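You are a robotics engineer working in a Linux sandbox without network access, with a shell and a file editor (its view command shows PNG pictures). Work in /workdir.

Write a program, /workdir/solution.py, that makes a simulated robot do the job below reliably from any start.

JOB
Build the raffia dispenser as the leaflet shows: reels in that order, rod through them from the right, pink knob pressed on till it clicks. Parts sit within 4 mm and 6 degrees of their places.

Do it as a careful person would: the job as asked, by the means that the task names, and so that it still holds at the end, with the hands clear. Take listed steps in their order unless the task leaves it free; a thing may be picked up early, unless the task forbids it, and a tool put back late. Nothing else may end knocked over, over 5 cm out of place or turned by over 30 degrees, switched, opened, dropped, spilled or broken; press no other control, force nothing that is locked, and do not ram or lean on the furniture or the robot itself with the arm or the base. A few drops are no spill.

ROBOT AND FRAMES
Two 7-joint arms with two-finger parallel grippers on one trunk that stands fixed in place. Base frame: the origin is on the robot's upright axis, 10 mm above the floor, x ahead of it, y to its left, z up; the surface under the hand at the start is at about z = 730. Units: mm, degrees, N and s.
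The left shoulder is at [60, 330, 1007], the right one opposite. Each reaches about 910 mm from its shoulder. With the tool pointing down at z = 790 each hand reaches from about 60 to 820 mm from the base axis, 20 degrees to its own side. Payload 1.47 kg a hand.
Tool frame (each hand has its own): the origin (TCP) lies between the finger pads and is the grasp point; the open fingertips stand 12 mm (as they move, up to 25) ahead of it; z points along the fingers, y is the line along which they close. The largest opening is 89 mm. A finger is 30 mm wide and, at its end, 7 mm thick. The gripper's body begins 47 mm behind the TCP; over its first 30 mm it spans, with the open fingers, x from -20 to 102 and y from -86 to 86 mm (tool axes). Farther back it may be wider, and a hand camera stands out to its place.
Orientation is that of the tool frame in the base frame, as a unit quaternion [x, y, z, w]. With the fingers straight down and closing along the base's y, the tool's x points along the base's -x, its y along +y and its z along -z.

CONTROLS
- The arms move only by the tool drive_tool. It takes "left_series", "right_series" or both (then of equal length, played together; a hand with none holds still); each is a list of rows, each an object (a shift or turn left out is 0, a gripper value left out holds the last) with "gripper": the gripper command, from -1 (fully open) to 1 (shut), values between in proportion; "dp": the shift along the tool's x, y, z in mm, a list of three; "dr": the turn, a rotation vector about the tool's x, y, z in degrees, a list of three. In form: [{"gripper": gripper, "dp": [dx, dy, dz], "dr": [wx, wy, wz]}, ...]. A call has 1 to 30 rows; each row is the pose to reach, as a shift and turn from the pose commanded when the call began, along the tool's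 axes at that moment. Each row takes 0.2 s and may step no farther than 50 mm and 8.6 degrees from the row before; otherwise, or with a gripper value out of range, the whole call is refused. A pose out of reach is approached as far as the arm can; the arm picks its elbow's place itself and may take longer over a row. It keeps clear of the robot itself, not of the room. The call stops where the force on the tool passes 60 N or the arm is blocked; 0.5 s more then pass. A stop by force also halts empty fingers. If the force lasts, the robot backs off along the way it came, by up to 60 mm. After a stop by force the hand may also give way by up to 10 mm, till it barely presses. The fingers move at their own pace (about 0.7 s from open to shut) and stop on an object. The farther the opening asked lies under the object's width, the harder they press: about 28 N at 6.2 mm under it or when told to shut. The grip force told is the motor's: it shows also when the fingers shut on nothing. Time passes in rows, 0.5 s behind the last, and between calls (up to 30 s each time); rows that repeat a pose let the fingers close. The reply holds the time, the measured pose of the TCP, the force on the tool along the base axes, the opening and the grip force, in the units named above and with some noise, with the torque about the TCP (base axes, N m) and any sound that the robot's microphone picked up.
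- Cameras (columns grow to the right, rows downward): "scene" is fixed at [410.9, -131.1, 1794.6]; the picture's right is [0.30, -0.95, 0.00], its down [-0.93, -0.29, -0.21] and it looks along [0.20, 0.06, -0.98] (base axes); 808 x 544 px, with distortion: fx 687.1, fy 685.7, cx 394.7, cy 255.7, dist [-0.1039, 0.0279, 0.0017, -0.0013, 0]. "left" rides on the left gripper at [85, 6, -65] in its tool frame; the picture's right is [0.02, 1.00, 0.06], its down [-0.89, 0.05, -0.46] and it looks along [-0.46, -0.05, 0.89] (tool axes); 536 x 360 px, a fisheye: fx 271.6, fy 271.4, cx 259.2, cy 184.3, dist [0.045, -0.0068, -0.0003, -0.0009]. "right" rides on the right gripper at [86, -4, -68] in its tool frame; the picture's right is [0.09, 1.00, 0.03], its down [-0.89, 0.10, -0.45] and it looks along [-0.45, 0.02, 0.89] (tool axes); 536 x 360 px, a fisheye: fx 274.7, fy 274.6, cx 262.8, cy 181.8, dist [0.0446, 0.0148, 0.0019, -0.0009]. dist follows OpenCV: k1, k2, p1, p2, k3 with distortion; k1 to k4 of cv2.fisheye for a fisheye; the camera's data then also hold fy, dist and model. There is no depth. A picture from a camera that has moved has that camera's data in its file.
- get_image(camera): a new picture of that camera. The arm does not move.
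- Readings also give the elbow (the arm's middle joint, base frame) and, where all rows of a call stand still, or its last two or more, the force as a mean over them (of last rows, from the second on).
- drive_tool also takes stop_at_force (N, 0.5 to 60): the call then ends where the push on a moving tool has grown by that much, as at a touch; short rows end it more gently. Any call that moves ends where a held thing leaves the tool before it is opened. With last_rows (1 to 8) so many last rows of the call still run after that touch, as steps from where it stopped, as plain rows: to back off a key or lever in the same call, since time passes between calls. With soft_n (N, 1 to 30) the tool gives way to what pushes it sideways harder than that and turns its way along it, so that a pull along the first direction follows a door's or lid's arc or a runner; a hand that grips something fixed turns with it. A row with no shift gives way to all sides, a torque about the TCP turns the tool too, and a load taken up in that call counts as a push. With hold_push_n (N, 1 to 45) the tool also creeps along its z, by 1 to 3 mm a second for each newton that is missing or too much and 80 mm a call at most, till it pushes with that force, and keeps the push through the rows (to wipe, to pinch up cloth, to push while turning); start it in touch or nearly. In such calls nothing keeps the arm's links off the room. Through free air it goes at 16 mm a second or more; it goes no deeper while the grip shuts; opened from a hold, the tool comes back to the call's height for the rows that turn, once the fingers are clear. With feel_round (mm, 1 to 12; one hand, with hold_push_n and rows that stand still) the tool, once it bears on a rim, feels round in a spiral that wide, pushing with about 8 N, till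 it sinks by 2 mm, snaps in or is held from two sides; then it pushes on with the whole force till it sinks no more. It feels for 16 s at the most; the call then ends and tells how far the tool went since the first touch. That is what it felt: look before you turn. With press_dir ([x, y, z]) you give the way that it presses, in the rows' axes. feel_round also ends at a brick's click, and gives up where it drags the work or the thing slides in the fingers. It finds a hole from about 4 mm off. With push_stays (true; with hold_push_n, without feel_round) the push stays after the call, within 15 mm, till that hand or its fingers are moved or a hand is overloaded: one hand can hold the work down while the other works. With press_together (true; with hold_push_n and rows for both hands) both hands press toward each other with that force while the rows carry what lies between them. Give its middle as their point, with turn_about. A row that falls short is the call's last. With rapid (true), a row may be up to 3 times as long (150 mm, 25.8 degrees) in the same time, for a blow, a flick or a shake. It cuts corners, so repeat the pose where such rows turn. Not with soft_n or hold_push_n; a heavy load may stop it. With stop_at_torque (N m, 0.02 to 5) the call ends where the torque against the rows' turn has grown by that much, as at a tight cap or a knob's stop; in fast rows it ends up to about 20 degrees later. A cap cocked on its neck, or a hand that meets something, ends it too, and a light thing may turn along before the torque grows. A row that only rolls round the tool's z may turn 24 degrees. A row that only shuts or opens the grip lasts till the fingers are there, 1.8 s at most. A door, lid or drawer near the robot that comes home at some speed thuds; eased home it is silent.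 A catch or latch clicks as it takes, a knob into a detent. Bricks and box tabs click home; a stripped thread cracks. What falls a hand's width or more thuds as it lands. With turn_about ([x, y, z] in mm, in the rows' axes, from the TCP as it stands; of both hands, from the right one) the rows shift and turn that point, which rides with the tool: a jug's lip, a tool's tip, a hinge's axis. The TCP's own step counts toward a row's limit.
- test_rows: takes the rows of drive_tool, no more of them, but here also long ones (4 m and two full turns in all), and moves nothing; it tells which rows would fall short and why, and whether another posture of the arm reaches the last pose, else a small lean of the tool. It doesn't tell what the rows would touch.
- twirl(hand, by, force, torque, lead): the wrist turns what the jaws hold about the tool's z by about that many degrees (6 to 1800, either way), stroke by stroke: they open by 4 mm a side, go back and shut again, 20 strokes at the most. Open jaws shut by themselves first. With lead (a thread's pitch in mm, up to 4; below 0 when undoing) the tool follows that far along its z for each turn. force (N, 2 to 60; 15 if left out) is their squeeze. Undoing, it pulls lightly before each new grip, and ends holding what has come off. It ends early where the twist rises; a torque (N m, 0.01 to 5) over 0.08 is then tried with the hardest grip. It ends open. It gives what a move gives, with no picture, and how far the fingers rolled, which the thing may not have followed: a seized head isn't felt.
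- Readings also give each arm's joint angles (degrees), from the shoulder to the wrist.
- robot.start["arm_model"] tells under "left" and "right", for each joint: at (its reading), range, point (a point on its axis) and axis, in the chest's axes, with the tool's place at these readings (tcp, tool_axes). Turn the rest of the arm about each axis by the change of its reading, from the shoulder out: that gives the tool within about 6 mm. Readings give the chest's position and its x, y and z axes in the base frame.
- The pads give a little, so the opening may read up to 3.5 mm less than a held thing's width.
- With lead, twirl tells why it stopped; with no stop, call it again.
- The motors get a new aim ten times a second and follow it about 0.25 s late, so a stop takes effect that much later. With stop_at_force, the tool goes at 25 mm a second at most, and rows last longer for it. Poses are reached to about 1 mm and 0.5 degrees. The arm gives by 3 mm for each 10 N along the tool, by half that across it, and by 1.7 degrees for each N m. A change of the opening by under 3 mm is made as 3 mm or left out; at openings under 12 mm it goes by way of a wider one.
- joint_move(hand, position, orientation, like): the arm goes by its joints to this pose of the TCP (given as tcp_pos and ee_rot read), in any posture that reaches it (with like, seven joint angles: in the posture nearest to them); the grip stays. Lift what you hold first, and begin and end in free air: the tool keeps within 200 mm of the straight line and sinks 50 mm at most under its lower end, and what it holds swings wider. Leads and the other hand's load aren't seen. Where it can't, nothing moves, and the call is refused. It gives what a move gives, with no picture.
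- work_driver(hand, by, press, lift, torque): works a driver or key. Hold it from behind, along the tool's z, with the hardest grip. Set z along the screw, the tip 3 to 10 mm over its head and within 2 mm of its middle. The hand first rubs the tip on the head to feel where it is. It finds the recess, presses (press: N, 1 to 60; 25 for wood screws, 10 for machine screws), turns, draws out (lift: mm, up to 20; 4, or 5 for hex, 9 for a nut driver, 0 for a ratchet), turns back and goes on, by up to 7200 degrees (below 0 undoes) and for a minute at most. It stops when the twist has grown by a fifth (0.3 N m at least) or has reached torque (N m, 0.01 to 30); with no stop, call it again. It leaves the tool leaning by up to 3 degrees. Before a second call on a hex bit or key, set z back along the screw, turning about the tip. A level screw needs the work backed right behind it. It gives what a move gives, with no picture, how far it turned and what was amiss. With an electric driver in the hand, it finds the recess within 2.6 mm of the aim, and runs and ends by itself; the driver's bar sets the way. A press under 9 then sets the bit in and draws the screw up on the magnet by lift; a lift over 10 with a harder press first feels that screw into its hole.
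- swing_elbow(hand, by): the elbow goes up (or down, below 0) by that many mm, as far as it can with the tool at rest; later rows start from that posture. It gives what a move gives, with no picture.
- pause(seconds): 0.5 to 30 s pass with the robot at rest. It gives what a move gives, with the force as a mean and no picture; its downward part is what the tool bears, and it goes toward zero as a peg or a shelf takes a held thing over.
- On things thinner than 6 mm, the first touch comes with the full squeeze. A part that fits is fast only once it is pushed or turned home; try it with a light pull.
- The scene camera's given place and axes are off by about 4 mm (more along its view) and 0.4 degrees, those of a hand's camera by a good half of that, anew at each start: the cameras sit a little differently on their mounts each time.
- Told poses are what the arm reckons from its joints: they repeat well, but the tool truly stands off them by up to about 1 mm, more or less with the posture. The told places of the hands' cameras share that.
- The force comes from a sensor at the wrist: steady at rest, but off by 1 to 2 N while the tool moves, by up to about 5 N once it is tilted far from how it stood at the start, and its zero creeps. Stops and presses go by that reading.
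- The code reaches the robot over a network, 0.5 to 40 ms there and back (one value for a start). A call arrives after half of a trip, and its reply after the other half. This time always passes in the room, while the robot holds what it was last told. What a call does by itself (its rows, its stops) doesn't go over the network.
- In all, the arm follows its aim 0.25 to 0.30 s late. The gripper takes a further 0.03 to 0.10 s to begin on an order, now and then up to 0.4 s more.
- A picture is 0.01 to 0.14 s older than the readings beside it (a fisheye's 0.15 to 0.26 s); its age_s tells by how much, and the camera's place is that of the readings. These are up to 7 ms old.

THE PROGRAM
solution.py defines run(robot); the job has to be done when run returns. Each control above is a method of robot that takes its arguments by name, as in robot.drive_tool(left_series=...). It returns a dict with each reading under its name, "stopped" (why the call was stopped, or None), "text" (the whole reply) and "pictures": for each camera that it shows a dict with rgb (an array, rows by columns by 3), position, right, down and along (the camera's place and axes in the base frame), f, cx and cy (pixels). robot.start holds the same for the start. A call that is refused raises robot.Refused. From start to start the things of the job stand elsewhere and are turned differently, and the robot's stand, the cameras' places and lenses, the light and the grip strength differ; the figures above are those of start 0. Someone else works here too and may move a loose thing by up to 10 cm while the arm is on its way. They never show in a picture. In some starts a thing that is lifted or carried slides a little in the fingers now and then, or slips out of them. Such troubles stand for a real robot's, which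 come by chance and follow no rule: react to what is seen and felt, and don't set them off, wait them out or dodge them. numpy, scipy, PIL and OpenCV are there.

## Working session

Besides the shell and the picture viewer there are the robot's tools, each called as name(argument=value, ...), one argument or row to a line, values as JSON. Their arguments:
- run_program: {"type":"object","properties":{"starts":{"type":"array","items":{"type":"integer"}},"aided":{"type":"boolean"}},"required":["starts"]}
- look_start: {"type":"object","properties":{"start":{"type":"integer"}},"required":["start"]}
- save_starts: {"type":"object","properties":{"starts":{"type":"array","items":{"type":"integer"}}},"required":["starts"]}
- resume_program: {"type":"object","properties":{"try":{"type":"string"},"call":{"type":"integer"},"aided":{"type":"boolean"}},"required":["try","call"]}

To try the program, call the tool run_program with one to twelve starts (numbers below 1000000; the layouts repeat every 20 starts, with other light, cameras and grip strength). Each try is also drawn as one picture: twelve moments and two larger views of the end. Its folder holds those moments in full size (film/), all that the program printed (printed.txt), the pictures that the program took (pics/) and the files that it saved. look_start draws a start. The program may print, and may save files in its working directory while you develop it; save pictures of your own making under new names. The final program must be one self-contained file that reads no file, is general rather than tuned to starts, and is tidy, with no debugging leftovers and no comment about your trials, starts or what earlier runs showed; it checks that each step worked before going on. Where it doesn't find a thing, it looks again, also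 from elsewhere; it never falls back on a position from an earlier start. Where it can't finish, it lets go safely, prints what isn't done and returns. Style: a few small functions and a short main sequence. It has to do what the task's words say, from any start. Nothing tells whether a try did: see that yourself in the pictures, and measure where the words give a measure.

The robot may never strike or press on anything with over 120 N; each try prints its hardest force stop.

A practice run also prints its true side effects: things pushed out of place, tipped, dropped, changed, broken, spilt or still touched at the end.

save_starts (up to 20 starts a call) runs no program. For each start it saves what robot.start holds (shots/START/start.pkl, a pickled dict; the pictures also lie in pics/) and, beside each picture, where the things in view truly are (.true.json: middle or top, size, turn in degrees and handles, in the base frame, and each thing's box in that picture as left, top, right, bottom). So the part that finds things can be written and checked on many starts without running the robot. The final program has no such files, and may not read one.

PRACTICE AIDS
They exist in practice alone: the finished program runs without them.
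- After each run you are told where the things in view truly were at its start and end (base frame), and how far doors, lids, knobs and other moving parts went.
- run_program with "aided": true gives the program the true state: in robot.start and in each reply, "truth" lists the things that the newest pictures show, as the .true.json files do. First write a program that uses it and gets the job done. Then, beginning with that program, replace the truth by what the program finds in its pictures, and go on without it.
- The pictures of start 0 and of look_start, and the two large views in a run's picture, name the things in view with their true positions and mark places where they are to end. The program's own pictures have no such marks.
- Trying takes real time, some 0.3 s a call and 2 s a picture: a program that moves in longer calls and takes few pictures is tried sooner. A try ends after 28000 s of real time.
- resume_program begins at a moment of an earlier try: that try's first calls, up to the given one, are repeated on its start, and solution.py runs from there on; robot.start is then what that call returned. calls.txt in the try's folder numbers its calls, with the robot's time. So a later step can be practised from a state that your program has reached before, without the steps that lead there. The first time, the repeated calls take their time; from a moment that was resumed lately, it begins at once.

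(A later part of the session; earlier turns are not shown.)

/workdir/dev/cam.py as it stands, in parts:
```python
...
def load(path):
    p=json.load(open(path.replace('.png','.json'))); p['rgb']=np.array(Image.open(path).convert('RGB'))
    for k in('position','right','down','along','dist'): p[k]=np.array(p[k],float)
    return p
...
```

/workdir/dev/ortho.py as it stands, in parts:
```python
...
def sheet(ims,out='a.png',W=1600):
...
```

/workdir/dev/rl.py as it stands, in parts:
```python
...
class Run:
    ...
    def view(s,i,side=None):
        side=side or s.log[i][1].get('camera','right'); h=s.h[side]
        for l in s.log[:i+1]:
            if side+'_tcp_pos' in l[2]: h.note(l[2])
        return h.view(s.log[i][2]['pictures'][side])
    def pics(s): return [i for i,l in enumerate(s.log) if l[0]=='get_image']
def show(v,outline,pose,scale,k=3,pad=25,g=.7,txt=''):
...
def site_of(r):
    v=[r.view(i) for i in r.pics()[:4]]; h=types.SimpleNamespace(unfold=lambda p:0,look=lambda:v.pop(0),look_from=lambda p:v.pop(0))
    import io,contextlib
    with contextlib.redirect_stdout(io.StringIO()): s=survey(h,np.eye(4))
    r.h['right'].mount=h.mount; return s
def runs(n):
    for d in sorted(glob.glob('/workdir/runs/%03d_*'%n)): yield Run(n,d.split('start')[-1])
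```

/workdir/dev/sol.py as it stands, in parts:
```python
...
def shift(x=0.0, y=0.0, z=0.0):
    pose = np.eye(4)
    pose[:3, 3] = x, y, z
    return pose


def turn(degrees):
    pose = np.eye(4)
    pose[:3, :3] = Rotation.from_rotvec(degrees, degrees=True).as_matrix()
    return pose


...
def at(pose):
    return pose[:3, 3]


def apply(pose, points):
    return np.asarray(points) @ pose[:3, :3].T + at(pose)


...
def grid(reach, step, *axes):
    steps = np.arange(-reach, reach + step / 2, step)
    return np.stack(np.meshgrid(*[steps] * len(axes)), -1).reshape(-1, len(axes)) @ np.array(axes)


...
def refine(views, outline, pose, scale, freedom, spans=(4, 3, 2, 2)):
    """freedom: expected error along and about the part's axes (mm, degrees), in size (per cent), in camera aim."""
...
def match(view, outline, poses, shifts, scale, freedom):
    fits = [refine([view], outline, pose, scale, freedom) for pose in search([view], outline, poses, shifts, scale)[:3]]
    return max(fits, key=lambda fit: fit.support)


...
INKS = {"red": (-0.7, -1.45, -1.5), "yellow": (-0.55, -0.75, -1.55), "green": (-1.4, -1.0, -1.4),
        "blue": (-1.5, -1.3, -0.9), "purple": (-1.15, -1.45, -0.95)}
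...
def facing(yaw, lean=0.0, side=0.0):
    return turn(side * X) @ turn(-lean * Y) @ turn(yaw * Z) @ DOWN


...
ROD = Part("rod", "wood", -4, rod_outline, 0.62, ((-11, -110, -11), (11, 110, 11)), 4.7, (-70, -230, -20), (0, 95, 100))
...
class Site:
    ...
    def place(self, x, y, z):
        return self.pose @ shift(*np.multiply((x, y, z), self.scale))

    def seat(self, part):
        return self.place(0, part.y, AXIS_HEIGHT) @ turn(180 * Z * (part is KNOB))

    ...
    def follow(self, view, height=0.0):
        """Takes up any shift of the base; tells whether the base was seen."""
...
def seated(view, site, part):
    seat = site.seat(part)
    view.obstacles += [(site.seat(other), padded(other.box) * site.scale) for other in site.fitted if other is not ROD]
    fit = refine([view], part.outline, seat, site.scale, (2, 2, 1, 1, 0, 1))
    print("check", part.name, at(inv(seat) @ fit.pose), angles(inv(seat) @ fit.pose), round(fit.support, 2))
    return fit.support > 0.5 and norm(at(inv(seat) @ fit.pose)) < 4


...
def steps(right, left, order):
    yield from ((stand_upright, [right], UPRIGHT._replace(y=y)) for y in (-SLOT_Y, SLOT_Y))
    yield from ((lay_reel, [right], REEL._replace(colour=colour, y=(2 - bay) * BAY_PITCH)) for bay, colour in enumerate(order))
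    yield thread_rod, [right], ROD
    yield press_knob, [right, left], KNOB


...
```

run_program(
  starts=[22,39,0,15],
  aided=true,
)

```text
start 22: the program ran to its end; ended at 987 s after 516 calls; force stops 0; side effects: none; picture: runs/015_start22/film.png
truly, at the start (base frame, mm): dispenser upright middle [526.0, 21.0, 787.0], turned -173.0 degrees; dispenser upright middle [518.0, 93.0, 787.0], turned -173.0 degrees; red raffia reel middle [357.0, 50.0, 776.0], turned -54.0 degrees; yellow raffia reel middle [371.0, -65.0, 776.0], turned -55.0 degrees; green raffia reel middle [344.0, 165.0, 776.0], turned -53.0 degrees; blue raffia reel middle [364.0, -8.0, 776.0], turned -55.0 degrees; purple raffia reel middle [351.0, 108.0, 776.0], turned -54.0 degrees; dispenser rod middle [414.0, -442.0, 766.0], turned -38.0 degrees; end knob middle [377.0, -121.0, 761.0], turned -85.0 degrees; yellow t-shirt middle [543.0, 388.0, 773.0], its own corners (two of the hem, then the upper outer ends) [[486.0, 357.0, 739.0], [531.0, 410.0, 739.0], [650.0, 390.0, 739.0], [572.0, 352.0, 739.0]], the middle of its top edge [561.0, 369.0, 815.0], 17% lying open; dispenser base middle [505.0, -176.0, 765.0], turned -83.0 degrees; raffia dispenser project board middle [467.0, -180.0, 751.0], turned -83.0 degrees
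truly, at the end (base frame, mm): dispenser upright middle [496.0, -94.0, 787.0], turned -173.0 degrees; dispenser upright middle [515.0, -259.0, 787.0], turned -173.0 degrees; red raffia reel middle [499.0, -118.0, 791.0], turned -167.0 degrees; yellow raffia reel middle [502.0, -147.0, 791.0], turned -167.0 degrees; green raffia reel middle [506.0, -177.0, 791.0], turned -167.0 degrees; blue raffia reel middle [509.0, -206.0, 791.0], turned -167.0 degrees; purple raffia reel middle [512.0, -236.0, 791.0], turned -167.0 degrees; dispenser rod middle [415.0, -442.0, 766.0], turned -173.0 degrees; end knob middle [378.0, -120.0, 761.0], turned -168.0 degrees; dispenser base middle [506.0, -177.0, 765.0], turned -84.0 degrees; raffia dispenser project board middle [467.0, -180.0, 751.0], turned -83.0 degrees; raffia dispenser leaflet middle [749.0, -176.0, 871.0], turned -80.0 degrees; yellow t-shirt middle [543.0, 388.0, 773.0], its own corners (two of the hem, then the upper outer ends) [[486.0, 357.0, 739.0], [531.0, 410.0, 739.0], [650.0, 390.0, 739.0], [572.0, 352.0, 739.0]], the middle of its top edge [561.0, 369.0, 815.0], 17% lying open
FAIL the wood rod could not be fitted: the fingers missed the rod
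RETRY rod the fingers missed the rod
 RETRY rod the fingers missed the rod
 RETRY rod the rod lies where the fingers cannot get at it
 RETRY rod the fingers missed the rod
 RETRY rod the fingers missed the rod
 RETRY rod the fingers missed the rod

start 39: the program ran to its end; ended at 4543 s after 1450 calls; force stops 0; side effects: none; picture: runs/015_start39/film.png
truly, at the start (base frame, mm): dispenser upright middle [667.0, 25.0, 799.0], turned -178.0 degrees; dispenser upright middle [665.0, 98.0, 799.0], turned -178.0 degrees; red raffia reel middle [500.0, 69.0, 788.0], turned -123.0 degrees; yellow raffia reel middle [503.0, -48.0, 788.0], turned -124.0 degrees; green raffia reel middle [497.0, 186.0, 788.0], turned -122.0 degrees; blue raffia reel middle [501.0, 11.0, 788.0], turned -123.0 degrees; purple raffia reel middle [498.0, 127.0, 788.0], turned -122.0 degrees; dispenser rod middle [514.0, -431.0, 778.0], turned -84.0 degrees; end knob middle [505.0, -104.0, 773.0], turned -88.0 degrees; raffia dispenser project board middle [589.0, -172.0, 762.0], turned -88.0 degrees; dispenser base middle [628.0, -171.0, 777.0], turned -88.0 degrees
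truly, at the end (base frame, mm): dispenser upright middle [667.0, 25.0, 799.0], turned -178.0 degrees; dispenser upright middle [656.0, -14.0, 795.0], turned -179.0 degrees; red raffia reel middle [500.0, 69.0, 788.0], turned -104.0 degrees; yellow raffia reel middle [503.0, -48.0, 788.0], turned -104.0 degrees; green raffia reel middle [497.0, 186.0, 788.0], turned -103.0 degrees; blue raffia reel middle [501.0, 11.0, 788.0], turned -104.0 degrees; purple raffia reel middle [498.0, 127.0, 788.0], turned -103.0 degrees; dispenser rod middle [514.0, -431.0, 778.0], turned -83.0 degrees; end knob middle [505.0, -104.0, 773.0], turned -86.0 degrees; dispenser base middle [628.0, -171.0, 777.0], turned -88.0 degrees; raffia dispenser project board middle [589.0, -172.0, 762.0], turned -88.0 degrees; raffia dispenser leaflet middle [899.0, -242.0, 882.0], turned -91.0 degrees
FAIL the wood upright could not be fitted: the wood upright is nowhere to be seen
RETRY upright the part slipped out of the fingers
 RETRY upright the wood upright is nowhere to be seen
 RETRY upright the wood upright is nowhere to be seen
 RETRY upright the wood upright is nowhere to be seen
 RETRY upright the wood upright is nowhere to be seen
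 RETRY upright the wood upright is nowhere to be seen

start 0: the program ran to its end; ended at 393 s after 297 calls; force stops 0; side effects: none; picture: runs/015_start0/film.png
truly, at the start (base frame, mm): dispenser upright middle [727.0, 13.0, 778.0], turned 176.0 degrees; dispenser upright middle [732.0, 84.0, 778.0], turned 176.0 degrees; red raffia reel middle [570.0, 72.0, 767.0], turned -175.0 degrees; yellow raffia reel middle [562.0, -42.0, 767.0], turned -175.0 degrees; green raffia reel middle [578.0, 185.0, 767.0], turned -174.0 degrees; blue raffia reel middle [566.0, 15.0, 767.0], turned -175.0 degrees; purple raffia reel middle [574.0, 129.0, 767.0], turned -174.0 degrees; dispenser rod middle [535.0, -413.0, 758.0], turned -87.0 degrees; end knob middle [558.0, -96.0, 753.0], turned -94.0 degrees; raffia dispenser project board middle [633.0, -170.0, 743.0], turned -94.0 degrees; dispenser base middle [671.0, -173.0, 756.0], turned -94.0 degrees
truly, at the end (base frame, mm): dispenser upright middle [679.0, -91.0, 778.0], turned 176.0 degrees; dispenser upright middle [666.0, -253.0, 778.0], turned 176.0 degrees; red raffia reel middle [677.0, -114.0, 782.0], turned -5.0 degrees; yellow raffia reel middle [675.0, -143.0, 782.0], turned -5.0 degrees; green raffia reel middle [673.0, -172.0, 783.0], turned 176.0 degrees; blue raffia reel middle [670.0, -200.0, 782.0], turned -4.0 degrees; purple raffia reel middle [668.0, -230.0, 782.0], turned -5.0 degrees; dispenser rod middle [672.0, -176.0, 782.0], turned 176.0 degrees; end knob middle [680.0, -73.0, 782.0], turned 176.0 degrees; dispenser base middle [673.0, -172.0, 756.0], turned -94.0 degrees; raffia dispenser project board middle [634.0, -170.0, 743.0], turned -94.0 degrees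; raffia dispenser leaflet middle [929.0, -189.0, 863.0], turned -92.0 degrees; yellow t-shirt middle [814.0, 374.0, 765.0], its own corners (two of the hem, then the upper outer ends) [[753.0, 354.0, 732.0], [807.0, 397.0, 732.0], [919.0, 356.0, 732.0], [836.0, 333.0, 731.0]], the middle of its top edge [828.0, 351.0, 807.0], 17% lying open

start 15: the program ran to its end; ended at 956 s after 487 calls; force stops 0; side effects: none; picture: runs/015_start15/film.png
truly, at the start (base frame, mm): dispenser upright middle [517.0, -119.0, 781.0], turned 174.0 degrees; dispenser upright middle [523.0, -50.0, 781.0], turned 174.0 degrees; red raffia reel middle [364.0, -57.0, 771.0], turned -109.0 degrees; yellow raffia reel middle [353.0, -169.0, 771.0], turned 180.0 degrees; green raffia reel middle [374.0, 54.0, 771.0], turned -99.0 degrees; blue raffia reel middle [358.0, -113.0, 771.0], turned 179.0 degrees; purple raffia reel middle [369.0, -2.0, 771.0], turned 178.0 degrees; dispenser rod middle [318.0, -532.0, 761.0], turned -16.0 degrees; end knob middle [348.0, -222.0, 757.0], turned -94.0 degrees; dispenser base middle [457.0, -300.0, 760.0], turned -96.0 degrees; raffia dispenser project board middle [420.0, -297.0, 747.0], turned -96.0 degrees; raffia dispenser leaflet middle [734.0, -382.0, 867.0], turned -91.0 degrees; yellow t-shirt middle [614.0, 244.0, 769.0], its own corners (two of the hem, then the upper outer ends) [[552.0, 225.0, 736.0], [607.0, 267.0, 736.0], [718.0, 222.0, 736.0], [635.0, 202.0, 735.0]], the middle of its top edge [628.0, 220.0, 811.0], 17% lying open
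truly, at the end (base frame, mm): dispenser upright middle [465.0, -219.0, 781.0], turned 174.0 degrees; dispenser upright middle [449.0, -378.0, 781.0], turned 174.0 degrees; red raffia reel middle [463.0, -241.0, 786.0], turned 166.0 degrees; yellow raffia reel middle [460.0, -270.0, 786.0], turned 161.0 degrees; green raffia reel middle [457.0, -298.0, 786.0], turned 83.0 degrees; blue raffia reel middle [454.0, -327.0, 786.0], turned 27.0 degrees; purple raffia reel middle [451.0, -356.0, 786.0], turned 22.0 degrees; dispenser rod middle [457.0, -302.0, 785.0], turned 174.0 degrees; end knob middle [467.0, -201.0, 785.0], turned -5.0 degrees; dispenser base middle [457.0, -298.0, 760.0], turned -96.0 degrees; raffia dispenser project board middle [420.0, -296.0, 747.0], turned -96.0 degrees; raffia dispenser leaflet middle [734.0, -382.0, 867.0], turned -91.0 degrees; yellow t-shirt middle [614.0, 244.0, 769.0], its own corners (two of the hem, then the upper outer ends) [[552.0, 225.0, 736.0], [607.0, 267.0, 736.0], [718.0, 222.0, 736.0], [635.0, 202.0, 735.0]], the middle of its top edge [628.0, 220.0, 811.0], 17% lying open
RETRY rod the wood rod is nowhere to be seen
```

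```bash
cd /workdir/runs && sed -n '/KEEP 7/,$p' 015_start22/out.txt | cut -c1-150 | head -32; echo; sed -n '/KEEP 7/,$p' 015_start15/out.txt | grep -v '^  #' | cut -c1-150 | head -24; echo; sed -n '/KEEP 0/,$p' 015_start39/out.txt | cut -c1-150 | head -60
```

```text
KEEP 7 192
  #193 drive t253.3 r [463.5,-404.8,944.5] F[0.1,0.0,-0.5] o88.7 g0.0 j[0,-10,-10,131,-2,59,-175] 
  #195 pic right
  spot rod [-125.21 -261.39    4.55] 0.76
  #196 drive t257.3 r [414.7,-447.7,880.4] F[0.0,0.0,-0.5] o46.1 g0.1 j[-9,-11,-9,144,-2,47,-113] 
  #198 pic right
close rod [-124.41 -261.12    4.27] [0.   0.   0.13] 0.94
plan 3 [4 4] [0.07 0.13] [(0, 97), (0, 60)]
  #201 drive t261.1 r [426.1,-541.3,880.1] F[0.1,0.0,-0.5] o39.2 g0.0 j[-14,-2,-16,134,-1,48,-126] 
  #202 drive t262.2 r [426.3,-541.6,825.0] F[0.0,-0.2,-0.1] o39.2 g0.0 j[-14,5,-16,137,2,38,-128] 
  #203 drive t264.8 r [427.1,-541.0,780.2] F[-0.5,-0.2,0.0] o39.2 g0.0 j[-15,12,-15,139,6,30,-131] 
  #204 drive t265.9 r [427.2,-541.1,780.2] F[-0.5,-0.3,0.1] o21.2 g27.6 j[-15,12,-15,139,6,30,-131] 
RETRY rod the fingers missed the rod
  #206 drive t267.9 r [427.2,-541.0,780.2] F[-0.4,-0.1,-0.1] o35.6 g0.0 j[-15,12,-15,139,6,30,-131] 
  #207 drive t271.2 r [426.7,-540.9,925.2] F[-0.2,-0.3,-0.4] o35.6 g0.0 j[-14,-6,-16,131,-2,55,-125] 
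  #208 joint t274.7 r [395.6,-237.9,993.3] F[-0.1,0.0,-0.3] o35.6 g0.0 j[-86,58,124,133,-44,89,-130] 
  #209 drive t276.4 r [525.5,-267.2,886.3] F[-0.2,0.1,-0.5] o88.7 g0.0 j[-68,56,93,119,-58,77,-138] 
  #211 pic right
follow [-0.11  0.35  0.  ] 0.03 0.82
check rod [-0.25 -0.23 -0.02] [ 0.    0.   -0.06] 0.25
  #213 drive t281.6 r [423.0,-411.8,951.1] F[0.1,0.1,-0.6] o88.7 g0.0 j[-118,45,118,135,-40,74,-52] 
  #215 pic right
  #217 drive t284.8 r [280.6,-447.1,901.4] F[-0.5,-0.3,-0.4] o88.7 g0.1 j[-143,76,126,159,-52,88,-88] 
  #219 pic right
  #221 drive t289.7 r [320.2,-477.2,901.1] F[-0.1,0.1,-0.4] o88.7 g0.1 j[-154,47,128,153,-38,66,5] 
  #223 pic right
  #225 drive t294.7 r [279.1,-503.5,900.7] F[-0.1,0.1,-0.6] o88.7 g0.0 j[-161,56,127,156,-44,73,112] 
  #227 pic right
examined rod [-256.31 -282.8     4.7 ] [-250.55 -251.41  -25.43] [-0.  1.  0.  0. -0.  1.] 0.57 3
  test right hand would fall short: row 4 (row 4: joint 1, 7 at its end (1 is at the shoulder); short by 9.0 mm and 62.0 degrees; another posture of t
  #230 drive t330.0 r [310.1,-386.7,901.0] F[0.0,0.1,-0.8] o88.7 g0.1 j[-128,74,125,158,-52,87,20] 
  #232 pic right

KEEP 7 192
  spot rod [-123.94 -263.05    4.44] 0.93
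close rod [-123.53 -263.6     4.36] [0.   0.   0.21] 0.94
plan 3 [4 4] [0.07 0.07] [(0, 105), (0, 65)]
gripped rod [-0.84 -0.59 -3.95] [-2.24  0.    0.68] 0.82
held rod [0.79 0.72 2.69] [ 0.72 -0.   -0.55] 0.87
held rod [0.91 0.09 1.82] [ 0.52 -0.   -0.6 ] 0.91
insert rod [0. 0. 0.] 178.6
held rod [ 0.2  -0.09 -0.27] [-0.12  0.   -0.15] 0.91
held rod [ 0.07 -2.1   0.63] [1.11 0.   0.01] 0.89
insert rod [0. 0. 3.] 178.1
held rod [ 0.11 -1.36  0.89] [ 0.86 -0.   -0.06] 0.89
held rod [ 0.16 -2.32  0.59] [ 1.17  0.   -0.05] 0.9
insert rod [-0. -0. -3.] 180.0
held rod [ 0.05 -0.78 -0.06] [ 0.37 -0.    0.01] 0.92
held rod [ 0.06 -0.99 -0.08] [ 0.47 -0.    0.01] 0.91
insert rod [0. 0. 6.] -1.8
follow [-0.42  1.56  0.  ] 0.05 0.92
check rod [-0.29  1.44 -0.04] [ 0.01  0.   -0.11] 0.5
examined rod [-231.15   34.96    4.7 ] [-271.4    64.4     0.29] [-0.05  0.99  0.1   0.01 -0.1   1.  ] 0.48 3
examined rod [-246.44   70.99    4.7 ] [-283.33  100.07   -0.63] [ 0.02 -1.   -0.04  0.   -0.04  1.  ] 0.53 3
examined rod [ 79.65 535.47   4.7 ] [ 66.77 568.95   2.78] [-0.63 -0.77 -0.07 -0.04 -0.05  1.  ] 0.24 3
examined rod [-262.67  205.23    4.7 ] [-284.66  228.39   -3.8 ] [-0.05  0.99  0.09  0.01 -0.09  1.  ] 0.5 3
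examined rod [-232.96  -12.61    4.7 ] [-271.21  -11.85    1.36] [-0.04  0.99  0.1   0.01 -0.1   1.  ] 0.43 3

KEEP 0 16
  #17 drive t27.3 r [635.5,-75.6,958.8] F[0.3,0.1,0.2] o88.8 g0.0 j[-14,50,67,71,-45,85,-135] 
  #19 pic right
  spot upright [ 44.69 274.55  31.9 ] 0.97
  #20 drive t31.3 r [662.3,52.3,893.8] F[-0.1,-0.3,0.5] o34.0 g0.1 j[5,60,58,62,-58,74,-125] 
  #22 pic right
close upright [ 45.49 275.31  31.69] [ 0.    0.   -0.12] 0.89
plan 16 [0 0] [0.61 0.29] [(16, 116), (16, 144)]
  #25 drive t34.0 r [662.6,96.1,894.2] F[0.2,-0.9,0.4] o24.0 g0.0 j[13,62,55,54,-61,73,-123] 
  #26 drive t34.9 r [660.2,98.2,877.9] F[-0.2,0.0,0.5] o24.0 g0.2 j[13,63,55,56,-61,71,-122] 
  #27 drive t37.3 r [661.2,98.2,832.8] F[-0.3,-0.3,0.6] o24.0 g0.0 j[12,65,52,59,-63,66,-119] 
  #28 drive t38.3 r [660.2,98.0,832.6] F[-0.2,-0.1,0.4] o9.5 g27.8 j[12,65,52,60,-63,66,-119] 
  #30 pic right
gripped upright [0.01 0.37 1.49] [-0.13  0.56 -0.12] 0.76
  #31 drive t41.3 r [660.5,97.9,850.9] F[-0.1,-0.1,0.3] o9.5 g27.9 j[12,65,55,59,-64,69,-120] 
  #32 drive t42.8 r [660.5,98.5,919.3] F[0.0,-0.5,0.5] o9.5 g28.2 j[14,61,56,53,-60,76,-124] 
  #33 drive t44.8 r [644.7,-60.6,919.8] F[-0.7,-0.1,0.9] o0.0 g22.7 j[-22,46,67,92,-58,63,-124] stopped in row 7 (right hand): the held thing left the
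RETRY upright the part slipped out of the fingers
  #35 drive t46.9 r [644.7,-60.2,939.2] F[-0.2,-0.3,0.4] o0.0 g22.5 j[-21,45,68,90,-56,65,-125] 
  #36 joint t48.6 r [513.3,-223.8,1006.9] F[0.2,0.2,0.2] o0.0 g22.2 j[-70,38,102,110,-38,82,-139] 
  #38 pic right
check upright [0.67 2.22 0.05] [ 0.18 -0.   -0.2 ] 0.32
  #39 drive t51.8 r [640.1,-254.7,899.4] F[-0.2,0.3,0.1] o88.8 g0.0 j[-43,50,72,91,-49,76,-146] 
  #41 pic right
follow [-0.18 -0.33  0.  ] 0.03 0.97
check upright [0.29 1.68 0.07] [-0.89 -0.01 -0.22] 0.37
  #43 drive t55.9 r [617.0,-41.0,964.6] F[0.0,0.0,0.2] o88.8 g0.1 j[-14,43,62,80,-40,75,-66] 
  #45 pic right
  #47 drive t59.9 r [358.4,-122.3,913.1] F[0.2,0.1,0.0] o88.8 g0.0 j[-72,44,115,140,-43,68,-102] 
  #49 pic right
  #51 drive t64.9 r [402.8,-99.3,913.6] F[0.2,-0.2,0.1] o88.8 g0.1 j[-79,16,116,133,-18,56,-14] 
  #53 pic right
  #55 drive t69.9 r [408.3,-148.7,913.0] F[0.1,0.2,0.2] o88.8 g0.1 j[-103,16,132,138,-15,54,87] 
  #57 pic right
examined upright [-245.12   53.77   32.  ] [-262.27   26.39   -2.86] [ 0.22 -0.04  0.98  0.   -1.   -0.04] 0.39 3
  test right hand would fall short: row 4 (row 4: joint 3, 7 at its end (1 is at the shoulder); short by 6.0 mm and 47.0 degrees; another posture of t
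  #60 drive t105.1 r [394.8,-10.1,913.4] F[0.2,0.5,0.1] o88.8 g0.1 j[-78,-5,121,123,5,55,-32] 
  #62 pic right
  #64 drive t110.1 r [409.5,-57.9,913.4] F[-0.1,0.3,0.1] o88.8 g0.0 j[-82,3,121,128,-3,53,79] 
  #66 pic right
examined upright [-244.59  143.95   32.  ] [-266.71  145.87  -17.44] [ 0.33  0.28  0.9   0.09 -0.96  0.26] 0.46 2
  test right hand would fall short: row 3 (row 3: joint 3, 7 at its end (1 is at the shoulder); short by 8.0 mm and 50.0 degrees; another posture of t
  #69 drive t134.9 r [410.0,-190.8,912.9] F[-0.3,0.8,0.2] o88.8 g0.1 j[-90,33,116,139,-34,61,-1] 
  #71 pic right
  #73 drive t139.9 r [404.6,-239.6,913.2] F[0.0,0.9,0.1] o88.8 g0.1 j[-118,26,135,144,-22,57,93] 
  #75 pic right
examined upright [-245.66  -36.4    32.  ] [-268.44  -71.29  -24.28] [ 0.23 -0.13  0.96 -0.03 -0.99 -0.13] 0.47 2
  #77 drive t164.1 r [489.1,-133.7,938.7] F[0.0,0.8,0.0] o88.8 g0.0 j[-87,-6,110,119,6,59,-9] 
  #78 drive t167.3 r [572.3,-28.9,962.8] F[-0.2,0.4,0.1] o88.8 g0.1 j[-117,-31,137,84,22,73,-100] 
  #80 pic right
  #82 drive t171.9 r [359.4,-217.4,913.2] F[-0.1,0.6,0.1] o88.8 g0.0 j[-116,34,140,150,-25,60,-116] 
  #84 pic right
  #86 drive t176.9 r [407.8,-206.5,912.9] F[-0.2,0.4,0.4] o88.8 g0.1 j[-129,18,150,142,-11,54,-19] 
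  #88 pic right
  #90 drive t181.9 r [400.9,-255.3,912.9] F[-0.1,0.5,0.1] o88.8 g0.1 j[-136,23,150,146,-14,55,86] 
  #92 pic right
examined upright [-249.36  -51.68   32.  ] [-258.75  -87.41   -3.55] [ 0.89 -0.01  0.46 -0.01 -1.    0.  ] 0.47 3
  test right hand would fall short: row 3 (row 3: joint 7 at its end (1 is at the shoulder); short by 27.0 mm and 61.0 degrees; another posture of the
  #95 drive t218.9 r [589.1,-240.3,963.5] F[-0.3,0.5,0.3] o88.8 g0.0 j[-132,-17,137,101,12,67,-95] 
  #97 pic right
```

```bash
cd /workdir/dev && sed -n '/KEEP 7/,$p' ../runs/015_start15/out.txt | cut -c1-130 | sed -n 8,26p; grep -n -B3 'check rod' ../runs/015_start15/out.txt | cut -c1-100; grep -h 'gripped rod\|held rod' ../runs/012*/out.txt ../runs/015_start0/out.txt | cut -c1-70 | paste - - -; cat > t9.py <<'E'
from rl import *
r=Run(15,15); site=pickle.load(open(r.dir+'/7.pkl','rb'))[6]; r.h['right'].mount=pickle.load(open(r.dir+'/7.pkl','rb'))[0]
P=[i for i in r.pics() if i>199]; print(P[:8]); ims=[]
g=shift(y=-87.4 * site.scale - 17) @ facing(-90) @ shift(z=-14.5)
for i in P[:2]:
    v=r.view(i); ims.append(show(v,rod_outline,v.tool@inv(g),site.scale,k=3,pad=60))
v=r.view(P[5]); site.follow(v); seated(v,site,ROD); ims.append(show(v,rod_outline,site.seat(ROD),site.scale,k=3,pad=40))
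sheet(ims,W=1620)
E
python t9.py
```

```text
plan 3 [4 4] [0.07 0.07] [(0, 105), (0, 65)]
  #201 drive t265.2 r [309.3,-628.9,875.7] F[0.4,-0.2,0.2] o38.7 g0.1 j[-140,66,104,136,-64,82,-88] 
  #202 drive t267.1 r [308.7,-629.5,820.4] F[0.0,-0.5,0.4] o38.7 g0.1 j[-138,67,95,138,-71,76,-86] 
  #203 drive t269.5 r [308.9,-630.0,775.3] F[0.0,-0.6,0.7] o38.7 g0.1 j[-136,68,87,139,-77,72,-84] 
  #204 drive t270.6 r [308.9,-630.0,775.2] F[0.1,-0.3,0.4] o20.5 g28.1 j[-136,68,87,139,-77,72,-84] 
  #206 pic right
gripped rod [-0.84 -0.59 -3.95] [-2.24  0.    0.68] 0.82
  #207 drive t273.5 r [308.2,-630.2,793.8] F[0.4,-0.2,0.1] o20.5 g27.8 j[-137,67,90,139,-74,73,-84] 
  #208 drive t274.4 r [308.4,-629.8,810.6] F[0.0,-0.3,0.0] o20.5 g27.5 j[-138,68,93,138,-72,75,-85] 
  #209 drive t275.9 r [426.9,-602.5,810.2] F[-0.1,-0.7,0.2] o20.0 g28.4 j[-112,66,88,125,-72,75,-74] 
  #211 pic right
held rod [0.79 0.72 2.69] [ 0.72 -0.   -0.55] 0.87
held rod [0.91 0.09 1.82] [ 0.52 -0.   -0.6 ] 0.91
  #212 drive t278.6 r [427.4,-589.9,799.5] F[0.2,-0.2,0.1] o20.0 g27.8 j[-111,66,86,126,-73,74,-73] 
  #213 drive t280.1 r [428.3,-579.7,799.4] F[0.5,-1.6,0.3] o20.0 g27.8 j[-111,66,87,128,-73,73,-72] stopped in row 4 (right hand):
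  #214 drive t281.1 r [428.5,-579.5,799.4] F[0.2,-1.5,0.4] o20.0 g27.7 j[-111,66,86,128,-72,73,-72] stopped in row 2 (right hand):
insert rod [0. 0. 0.] 178.6
  #216 pic right
held rod [ 0.2  -0.09 -0.27] [-0.12  0.   -0.15] 0.91
262-  #234 drive t307.5 r [457.9,-387.9,877.9] F[0.0,-0.6,0.8] o88.9 g0.2 j[-94,72,104,133,-68,88,-1
263-  #236 pic right
264-follow [-0.42  1.56  0.  ] 0.05 0.92
265:check rod [-0.29  1.44 -0.04] [ 0.01  0.   -0.11] 0.5
--
369-  #413 drive t865.1 r [457.8,-387.1,877.7] F[0.0,-0.3,0.4] o88.9 g0.0 j[-84,99,113,131,-82,113,-
370-  #415 pic right
371-follow [-0.07  0.2   0.  ] -0.0 0.87
372:check rod [-0.25  1.5   0.  ] [-0.07 -0.   -0.09] 0.53
gripped rod [-1.01 -0.44 -0.9 ] [-0.45  0.01  0.75] 0.92	held rod [ 0.14 -1.77  0.5 ] [ 0.74 -0.   -0.07] 0.86	held rod [ 0.13 -2.37  0.14] [ 0.82  0.   -0.07] 0.88
gripped rod [-0.47 -1.49  0.23] [1.1  0.   0.38] 0.86	held rod [ 0.01 -0.38 -1.  ] [-0.46 -0.    0.03] 0.86	held rod [ 0.01 -0.46 -1.02] [-0.44 -0.    0.03] 0.85
gripped rod [ 0.34 -2.27  0.41] [0.56 0.   0.07] 0.92	held rod [ 0.05 -1.4  -0.94] [ 0.06 -0.   -0.06] 0.88	held rod [ 0.06 -1.78 -0.98] [ 0.23  0.   -0.08] 0.91
gripped rod [ 0.54 -1.53 -3.2 ] [-1.56  0.   -0.15] 0.85	held rod [-0.02 -0.34 -0.32] [-0.01  0.   -0.1 ] 0.89	held rod [ 0.14 -1.98  1.96] [ 1.96  0.   -0.27] 0.83
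gripped rod [ 0.03 -0.32 -2.72] [-1.35 -0.    0.19] 0.86	held rod [ 0.1  -0.18 -0.24] [-0.05  0.   -0.02] 0.84	held rod [ 0.05 -2.65  1.35] [ 1.72  0.   -0.  ] 0.83
gripped rod [ 0.14 -0.28 -1.66] [-1.1  -0.    0.05] 0.92	held rod [ 0.07 -0.07 -0.59] [-0.37 -0.   -0.03] 0.86	held rod [ 0.04 -2.93  0.94] [1.57 0.   0.01] 0.86
gripped rod [-0.17 -0.88 -2.04] [-0.8 -0.   0.3] 0.84	held rod [ 0.09 -0.35 -0.41] [-0.08  0.   -0.02] 0.83	held rod [-0.02 -2.46  1.33] [1.88 0.   0.1 ] 0.81
gripped rod [ 0.38 -0.91 -2.27] [-1.59  0.    0.02] 0.88	held rod [-0.   -0.01  0.31] [ 0.24 -0.   -0.02] 0.85	held rod [ 0.13 -1.93  1.95] [ 1.7  -0.   -0.15] 0.79
gripped rod [-0.06 -1.99 -0.87] [0.22 0.   0.24] 0.86	held rod [ 0.1  -0.76 -0.32] [ 0.22  0.   -0.05] 0.84	held rod [ 0.09 -0.64 -0.32] [ 0.14  0.   -0.04] 0.85
gripped rod [-0.24 -2.92 -0.81] [0.02 0.   0.27] 0.91	held rod [ 0.09 -0.74 -0.22] [ 0.28  0.   -0.01] 0.9	held rod [ 0.09 -0.8  -0.24] [ 0.29  0.   -0.01] 0.9
gripped rod [ 0.31  0.03 -1.14] [-0.53 -0.    0.13] 0.82	held rod [ 0.1   0.03 -0.39] [-0.28 -0.   -0.09] 0.86	held rod [-0.03 -2.41  0.62] [1.25 0.   0.11] 0.82
[206, 211, 216, 222, 228, 236, 240, 244]
follow [-0.42  1.56  0.  ] 0.05 0.92
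check rod [-0.29  1.44 -0.04] [ 0.01  0.   -0.11] 0.5
```

View /workdir/dev/a.png

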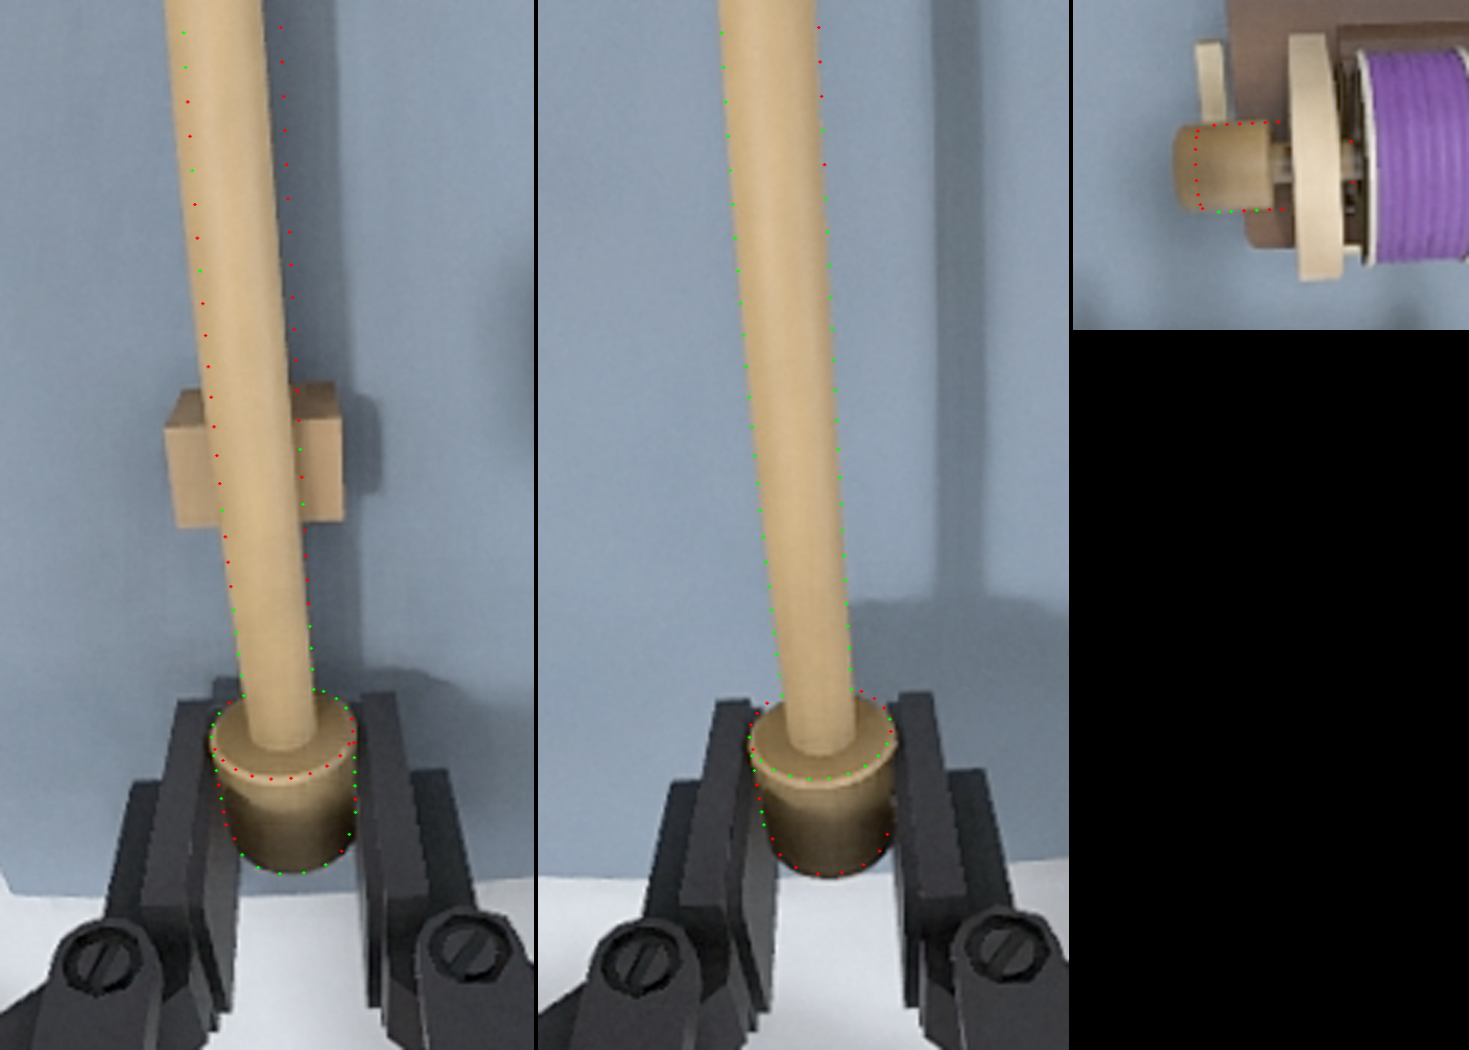

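```bash
cd /workdir/dev && cat > t12.py <<'E'
from rl import *
from collections import defaultdict
def slide(view,part,grip,scale):
    pose=view.tool@inv(grip); c=abs(grip[:3,1])
    still=refine([view],part.outline,pose,scale,(.25,.25,.25,.1,.1,.5))
    poses=[view.tool@shift(z=15)@turn(a*Y)@shift(z=-15)@inv(grip) for a in range(-12,13,4)]
    slid=match(view,part.outline,poses,grid(6,.5,Z,view.tool[:3,0]/3)-4*Z,scale,(*(1-c)*(.7,.7,3.7)+.3,*c*1.6+.4))
    return still.support,slid.support,inv(slid.pose)@view.tool
R=defaultdict(list)
for r in runs(12):
    L=open(r.dir+'/out.txt').read().split('KEEP')[1:]
    if len(L)<9 or r.dir[-2:] in('22','37'): continue
    site=site_of(r); parts=[p for _,_,p in steps(0,0,list(INKS))]; s=site.scale
    for l,part in zip(L,parts):
        n=int(l.split()[1]); P=[j for j in r.pics() if j>n]; v0,v=r.view(P[2]),r.view(P[3])
        c=[x for x in l.split('\n') if x.startswith('close')][0]; c=np.array(c.split('[')[1].split(']')[0].split(),float)
        grip=inv(site.place(*c))@v0.tool; ax=np.round(abs(grip[:3,1])); 
        grip=shift(*-at(grip)*ax)@grip
        for nm,d in ('none',np.eye(4)),('z3',shift(z=3)),('z6',shift(z=6)),('r5',turn(5*Y)),('r-10',turn(-10*Y)):
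            g=grip@shift(z=15)@d@shift(z=-15); a,b,e=slide(v,part,g,s)
            if b<a+.12: e=g
            key={'upright':(0,0,-44),'reel':(0,0,-20),'rod':(0,110,0),'knob':(0,12,0)}[part.name]
            R[part.name,nm].append((norm(apply(inv(e),key)-apply(inv(grip),key)),a,b))
for k,v in R.items():
    v=np.array(v); print(k,'err',np.percentile(v[:,0],(50,80,100)),'still',np.percentile(v[:,1],(0,50,100)),'gain',np.percentile(v[:,2]-v[:,1],(0,50,90,100)))
E
time python t12.py
```

```text
('upright', 'none') err [0.   1.63 6.68] still [0.57 0.82 0.95] gain [-0.02  0.06  0.17  0.27]
('upright', 'z3') err [3.   4.9  7.34] still [0.56 0.74 0.85] gain [-0.03  0.18  0.3   0.33]
('upright', 'z6') err [3.81 6.   6.18] still [0.53 0.65 0.76] gain [0.04 0.21 0.34 0.37]
('upright', 'r5') err [2.66 5.09 6.11] still [0.57 0.76 0.88] gain [-0.02  0.18  0.25  0.31]
('upright', 'r-10') err [ 2.45  4.21 10.3 ] still [0.41 0.65 0.74] gain [0.04 0.27 0.4  0.45]
('reel', 'none') err [0.   0.91 1.53] still [0.48 0.6  0.74] gain [-0.01  0.09  0.16  0.21]
('reel', 'z3') err [0.91 1.23 3.  ] still [0.21 0.38 0.56] gain [0.08 0.34 0.43 0.51]
('reel', 'z6') err [0.89 1.21 1.65] still [0.09 0.24 0.4 ] gain [0.32 0.45 0.55 0.6 ]
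('reel', 'r5') err [0.9  1.24 1.77] still [0.3  0.4  0.52] gain [0.19 0.31 0.37 0.42]
('reel', 'r-10') err [0.9  1.18 1.67] still [0.23 0.47 0.57] gain [0.14 0.23 0.35 0.47]
('rod', 'none') err [ 1.13  5.17 11.38] still [0.55 0.77 0.92] gain [-0.05  0.11  0.2   0.27]
('rod', 'z3') err [ 5.77  7.   11.22] still [0.36 0.46 0.57] gain [0.25 0.4  0.48 0.52]
('rod', 'z6') err [ 4.87  7.05 11.4 ] still [0.33 0.39 0.42] gain [0.39 0.49 0.53 0.53]
('rod', 'r5') err [ 3.54  7.6  11.58] still [0.58 0.61 0.7 ] gain [0.19 0.25 0.29 0.33]
('rod', 'r-10') err [3.   7.65 8.43] still [0.36 0.44 0.51] gain [0.31 0.42 0.5  0.56]
('knob', 'none') err [2.17 3.17 3.88] still [0.28 0.54 0.72] gain [0.05 0.24 0.32 0.34]
('knob', 'z3') err [2.79 3.03 3.43] still [0.08 0.29 0.6 ] gain [0.21 0.47 0.65 0.67]
('knob', 'z6') err [2.47 3.14 3.5 ] still [0.16 0.19 0.42] gain [0.31 0.52 0.64 0.7 ]
('knob', 'r5') err [2.07 3.33 5.04] still [0.26 0.64 0.8 ] gain [0.02 0.1  0.28 0.42]
('knob', 'r-10') err [2.03 2.72 3.09] still [0.33 0.42 0.5 ] gain [0.23 0.36 0.41 0.46]
real	0m47.110s
user	0m46.693s
sys	0m0.660s
```

```bash
cd /workdir/dev && python - <<'E'
s=open('t12.py').read()
i=s.index('def slide'); j=s.index('R=default')
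s=s[:i]+'''SN=(.3,.3,.3,.1,.1,.5)
def slide(view,part,grip,scale,seen):
    pose=view.tool@seen; c=abs(grip[:3,1])
    turned=[view.tool@shift(z=15)@turn(a*Y)@shift(z=-15)@seen for a in range(-15,16,3)]
    sinks=grid(6,.5,Z)-4*Z
    fits=[refine([view],part.outline,pose,scale,SN),match(view,part.outline,[pose],sinks,scale,SN),
      match(view,part.outline,turned,grid(6,.5,Z,view.tool[:3,0]/2)-4*Z,scale,(*2-1.7*c,*.5+c))]
    k=np.argmax([f.support-PEN*i for i,f in enumerate(fits)])
    return fits[0].support,k,(inv(inv(pose)@fits[k].pose)@grip if k else grip)
PEN=float(sys.argv[1])
'''+s[j:]
s=s.replace("        for nm,d in","        seen=inv(v0.tool)@refine([v0],part.outline,v0.tool@inv(grip),s,(1,1,1,.4,.4,.7)).pose\n        for nm,d in")
s=s.replace("a,b,e=slide(v,part,g,s)","a,b,e=slide(v,part,g,s,inv(g)@grip@seen)").replace("            if b<a+.12: e=g\n","").replace("'gain',np.percentile(v[:,2]-v[:,1],(0,50,90,100))","np.bincount(v[:,2].astype(int))")
open('t12.py','w').write(s)
E
python t12.py .11
```

```text
('upright', 'none') err [0. 0. 0.] still [0.72 0.88 1.  ] [16]
('upright', 'z3') err [3. 3. 3.] still [0.59 0.81 0.9 ] [9 5 2]
('upright', 'z6') err [1.5 6.  6. ] still [0.5  0.7  0.79] [4 8 4]
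('upright', 'r5') err [5.09 5.15 6.3 ] still [0.48 0.76 0.9 ] [11  1  4]
('upright', 'r-10') err [ 2.8  10.05 10.3 ] still [0.51 0.66 0.74] [ 4  0 12]
('reel', 'none') err [0. 0. 0.] still [0.53 0.66 0.75] [40]
('reel', 'z3') err [0.31 0.35 3.  ] still [0.25 0.41 0.67] [ 4 34  2]
('reel', 'z6') err [0.28 0.32 0.55] still [0.09 0.25 0.39] [ 0 38  2]
('reel', 'r5') err [0.41 0.91 1.5 ] still [0.37 0.43 0.51] [ 6  0 34]
('reel', 'r-10') err [0.66 2.82 2.97] still [0.32 0.48 0.56] [15  0 25]
('rod', 'none') err [0. 0. 0.] still [0.8  0.86 0.91] [8]
('rod', 'z3') err [0.98 3.   3.  ] still [0.38 0.57 0.8 ] [3 5]
('rod', 'z6') err [0.72 1.31 1.52] still [0.25 0.37 0.44] [0 8]
('rod', 'r5') err [ 5.99 15.36 18.54] still [0.54 0.62 0.72] [2 0 6]
('rod', 'r-10') err [ 3.96  7.36 10.45] still [0.46 0.51 0.62] [0 0 8]
('knob', 'none') err [0.   0.   3.34] still [0.37 0.7  0.82] [7 0 1]
('knob', 'z3') err [0.38 3.33 5.41] still [0.12 0.29 0.49] [0 5 3]
('knob', 'z6') err [0.54 2.74 4.21] still [0.15 0.33 0.44] [0 5 3]
('knob', 'r5') err [1.81 1.89 1.95] still [0.51 0.71 0.75] [8]
('knob', 'r-10') err [1.57 1.71 3.65] still [0.26 0.36 0.44] [0 4 4]
```

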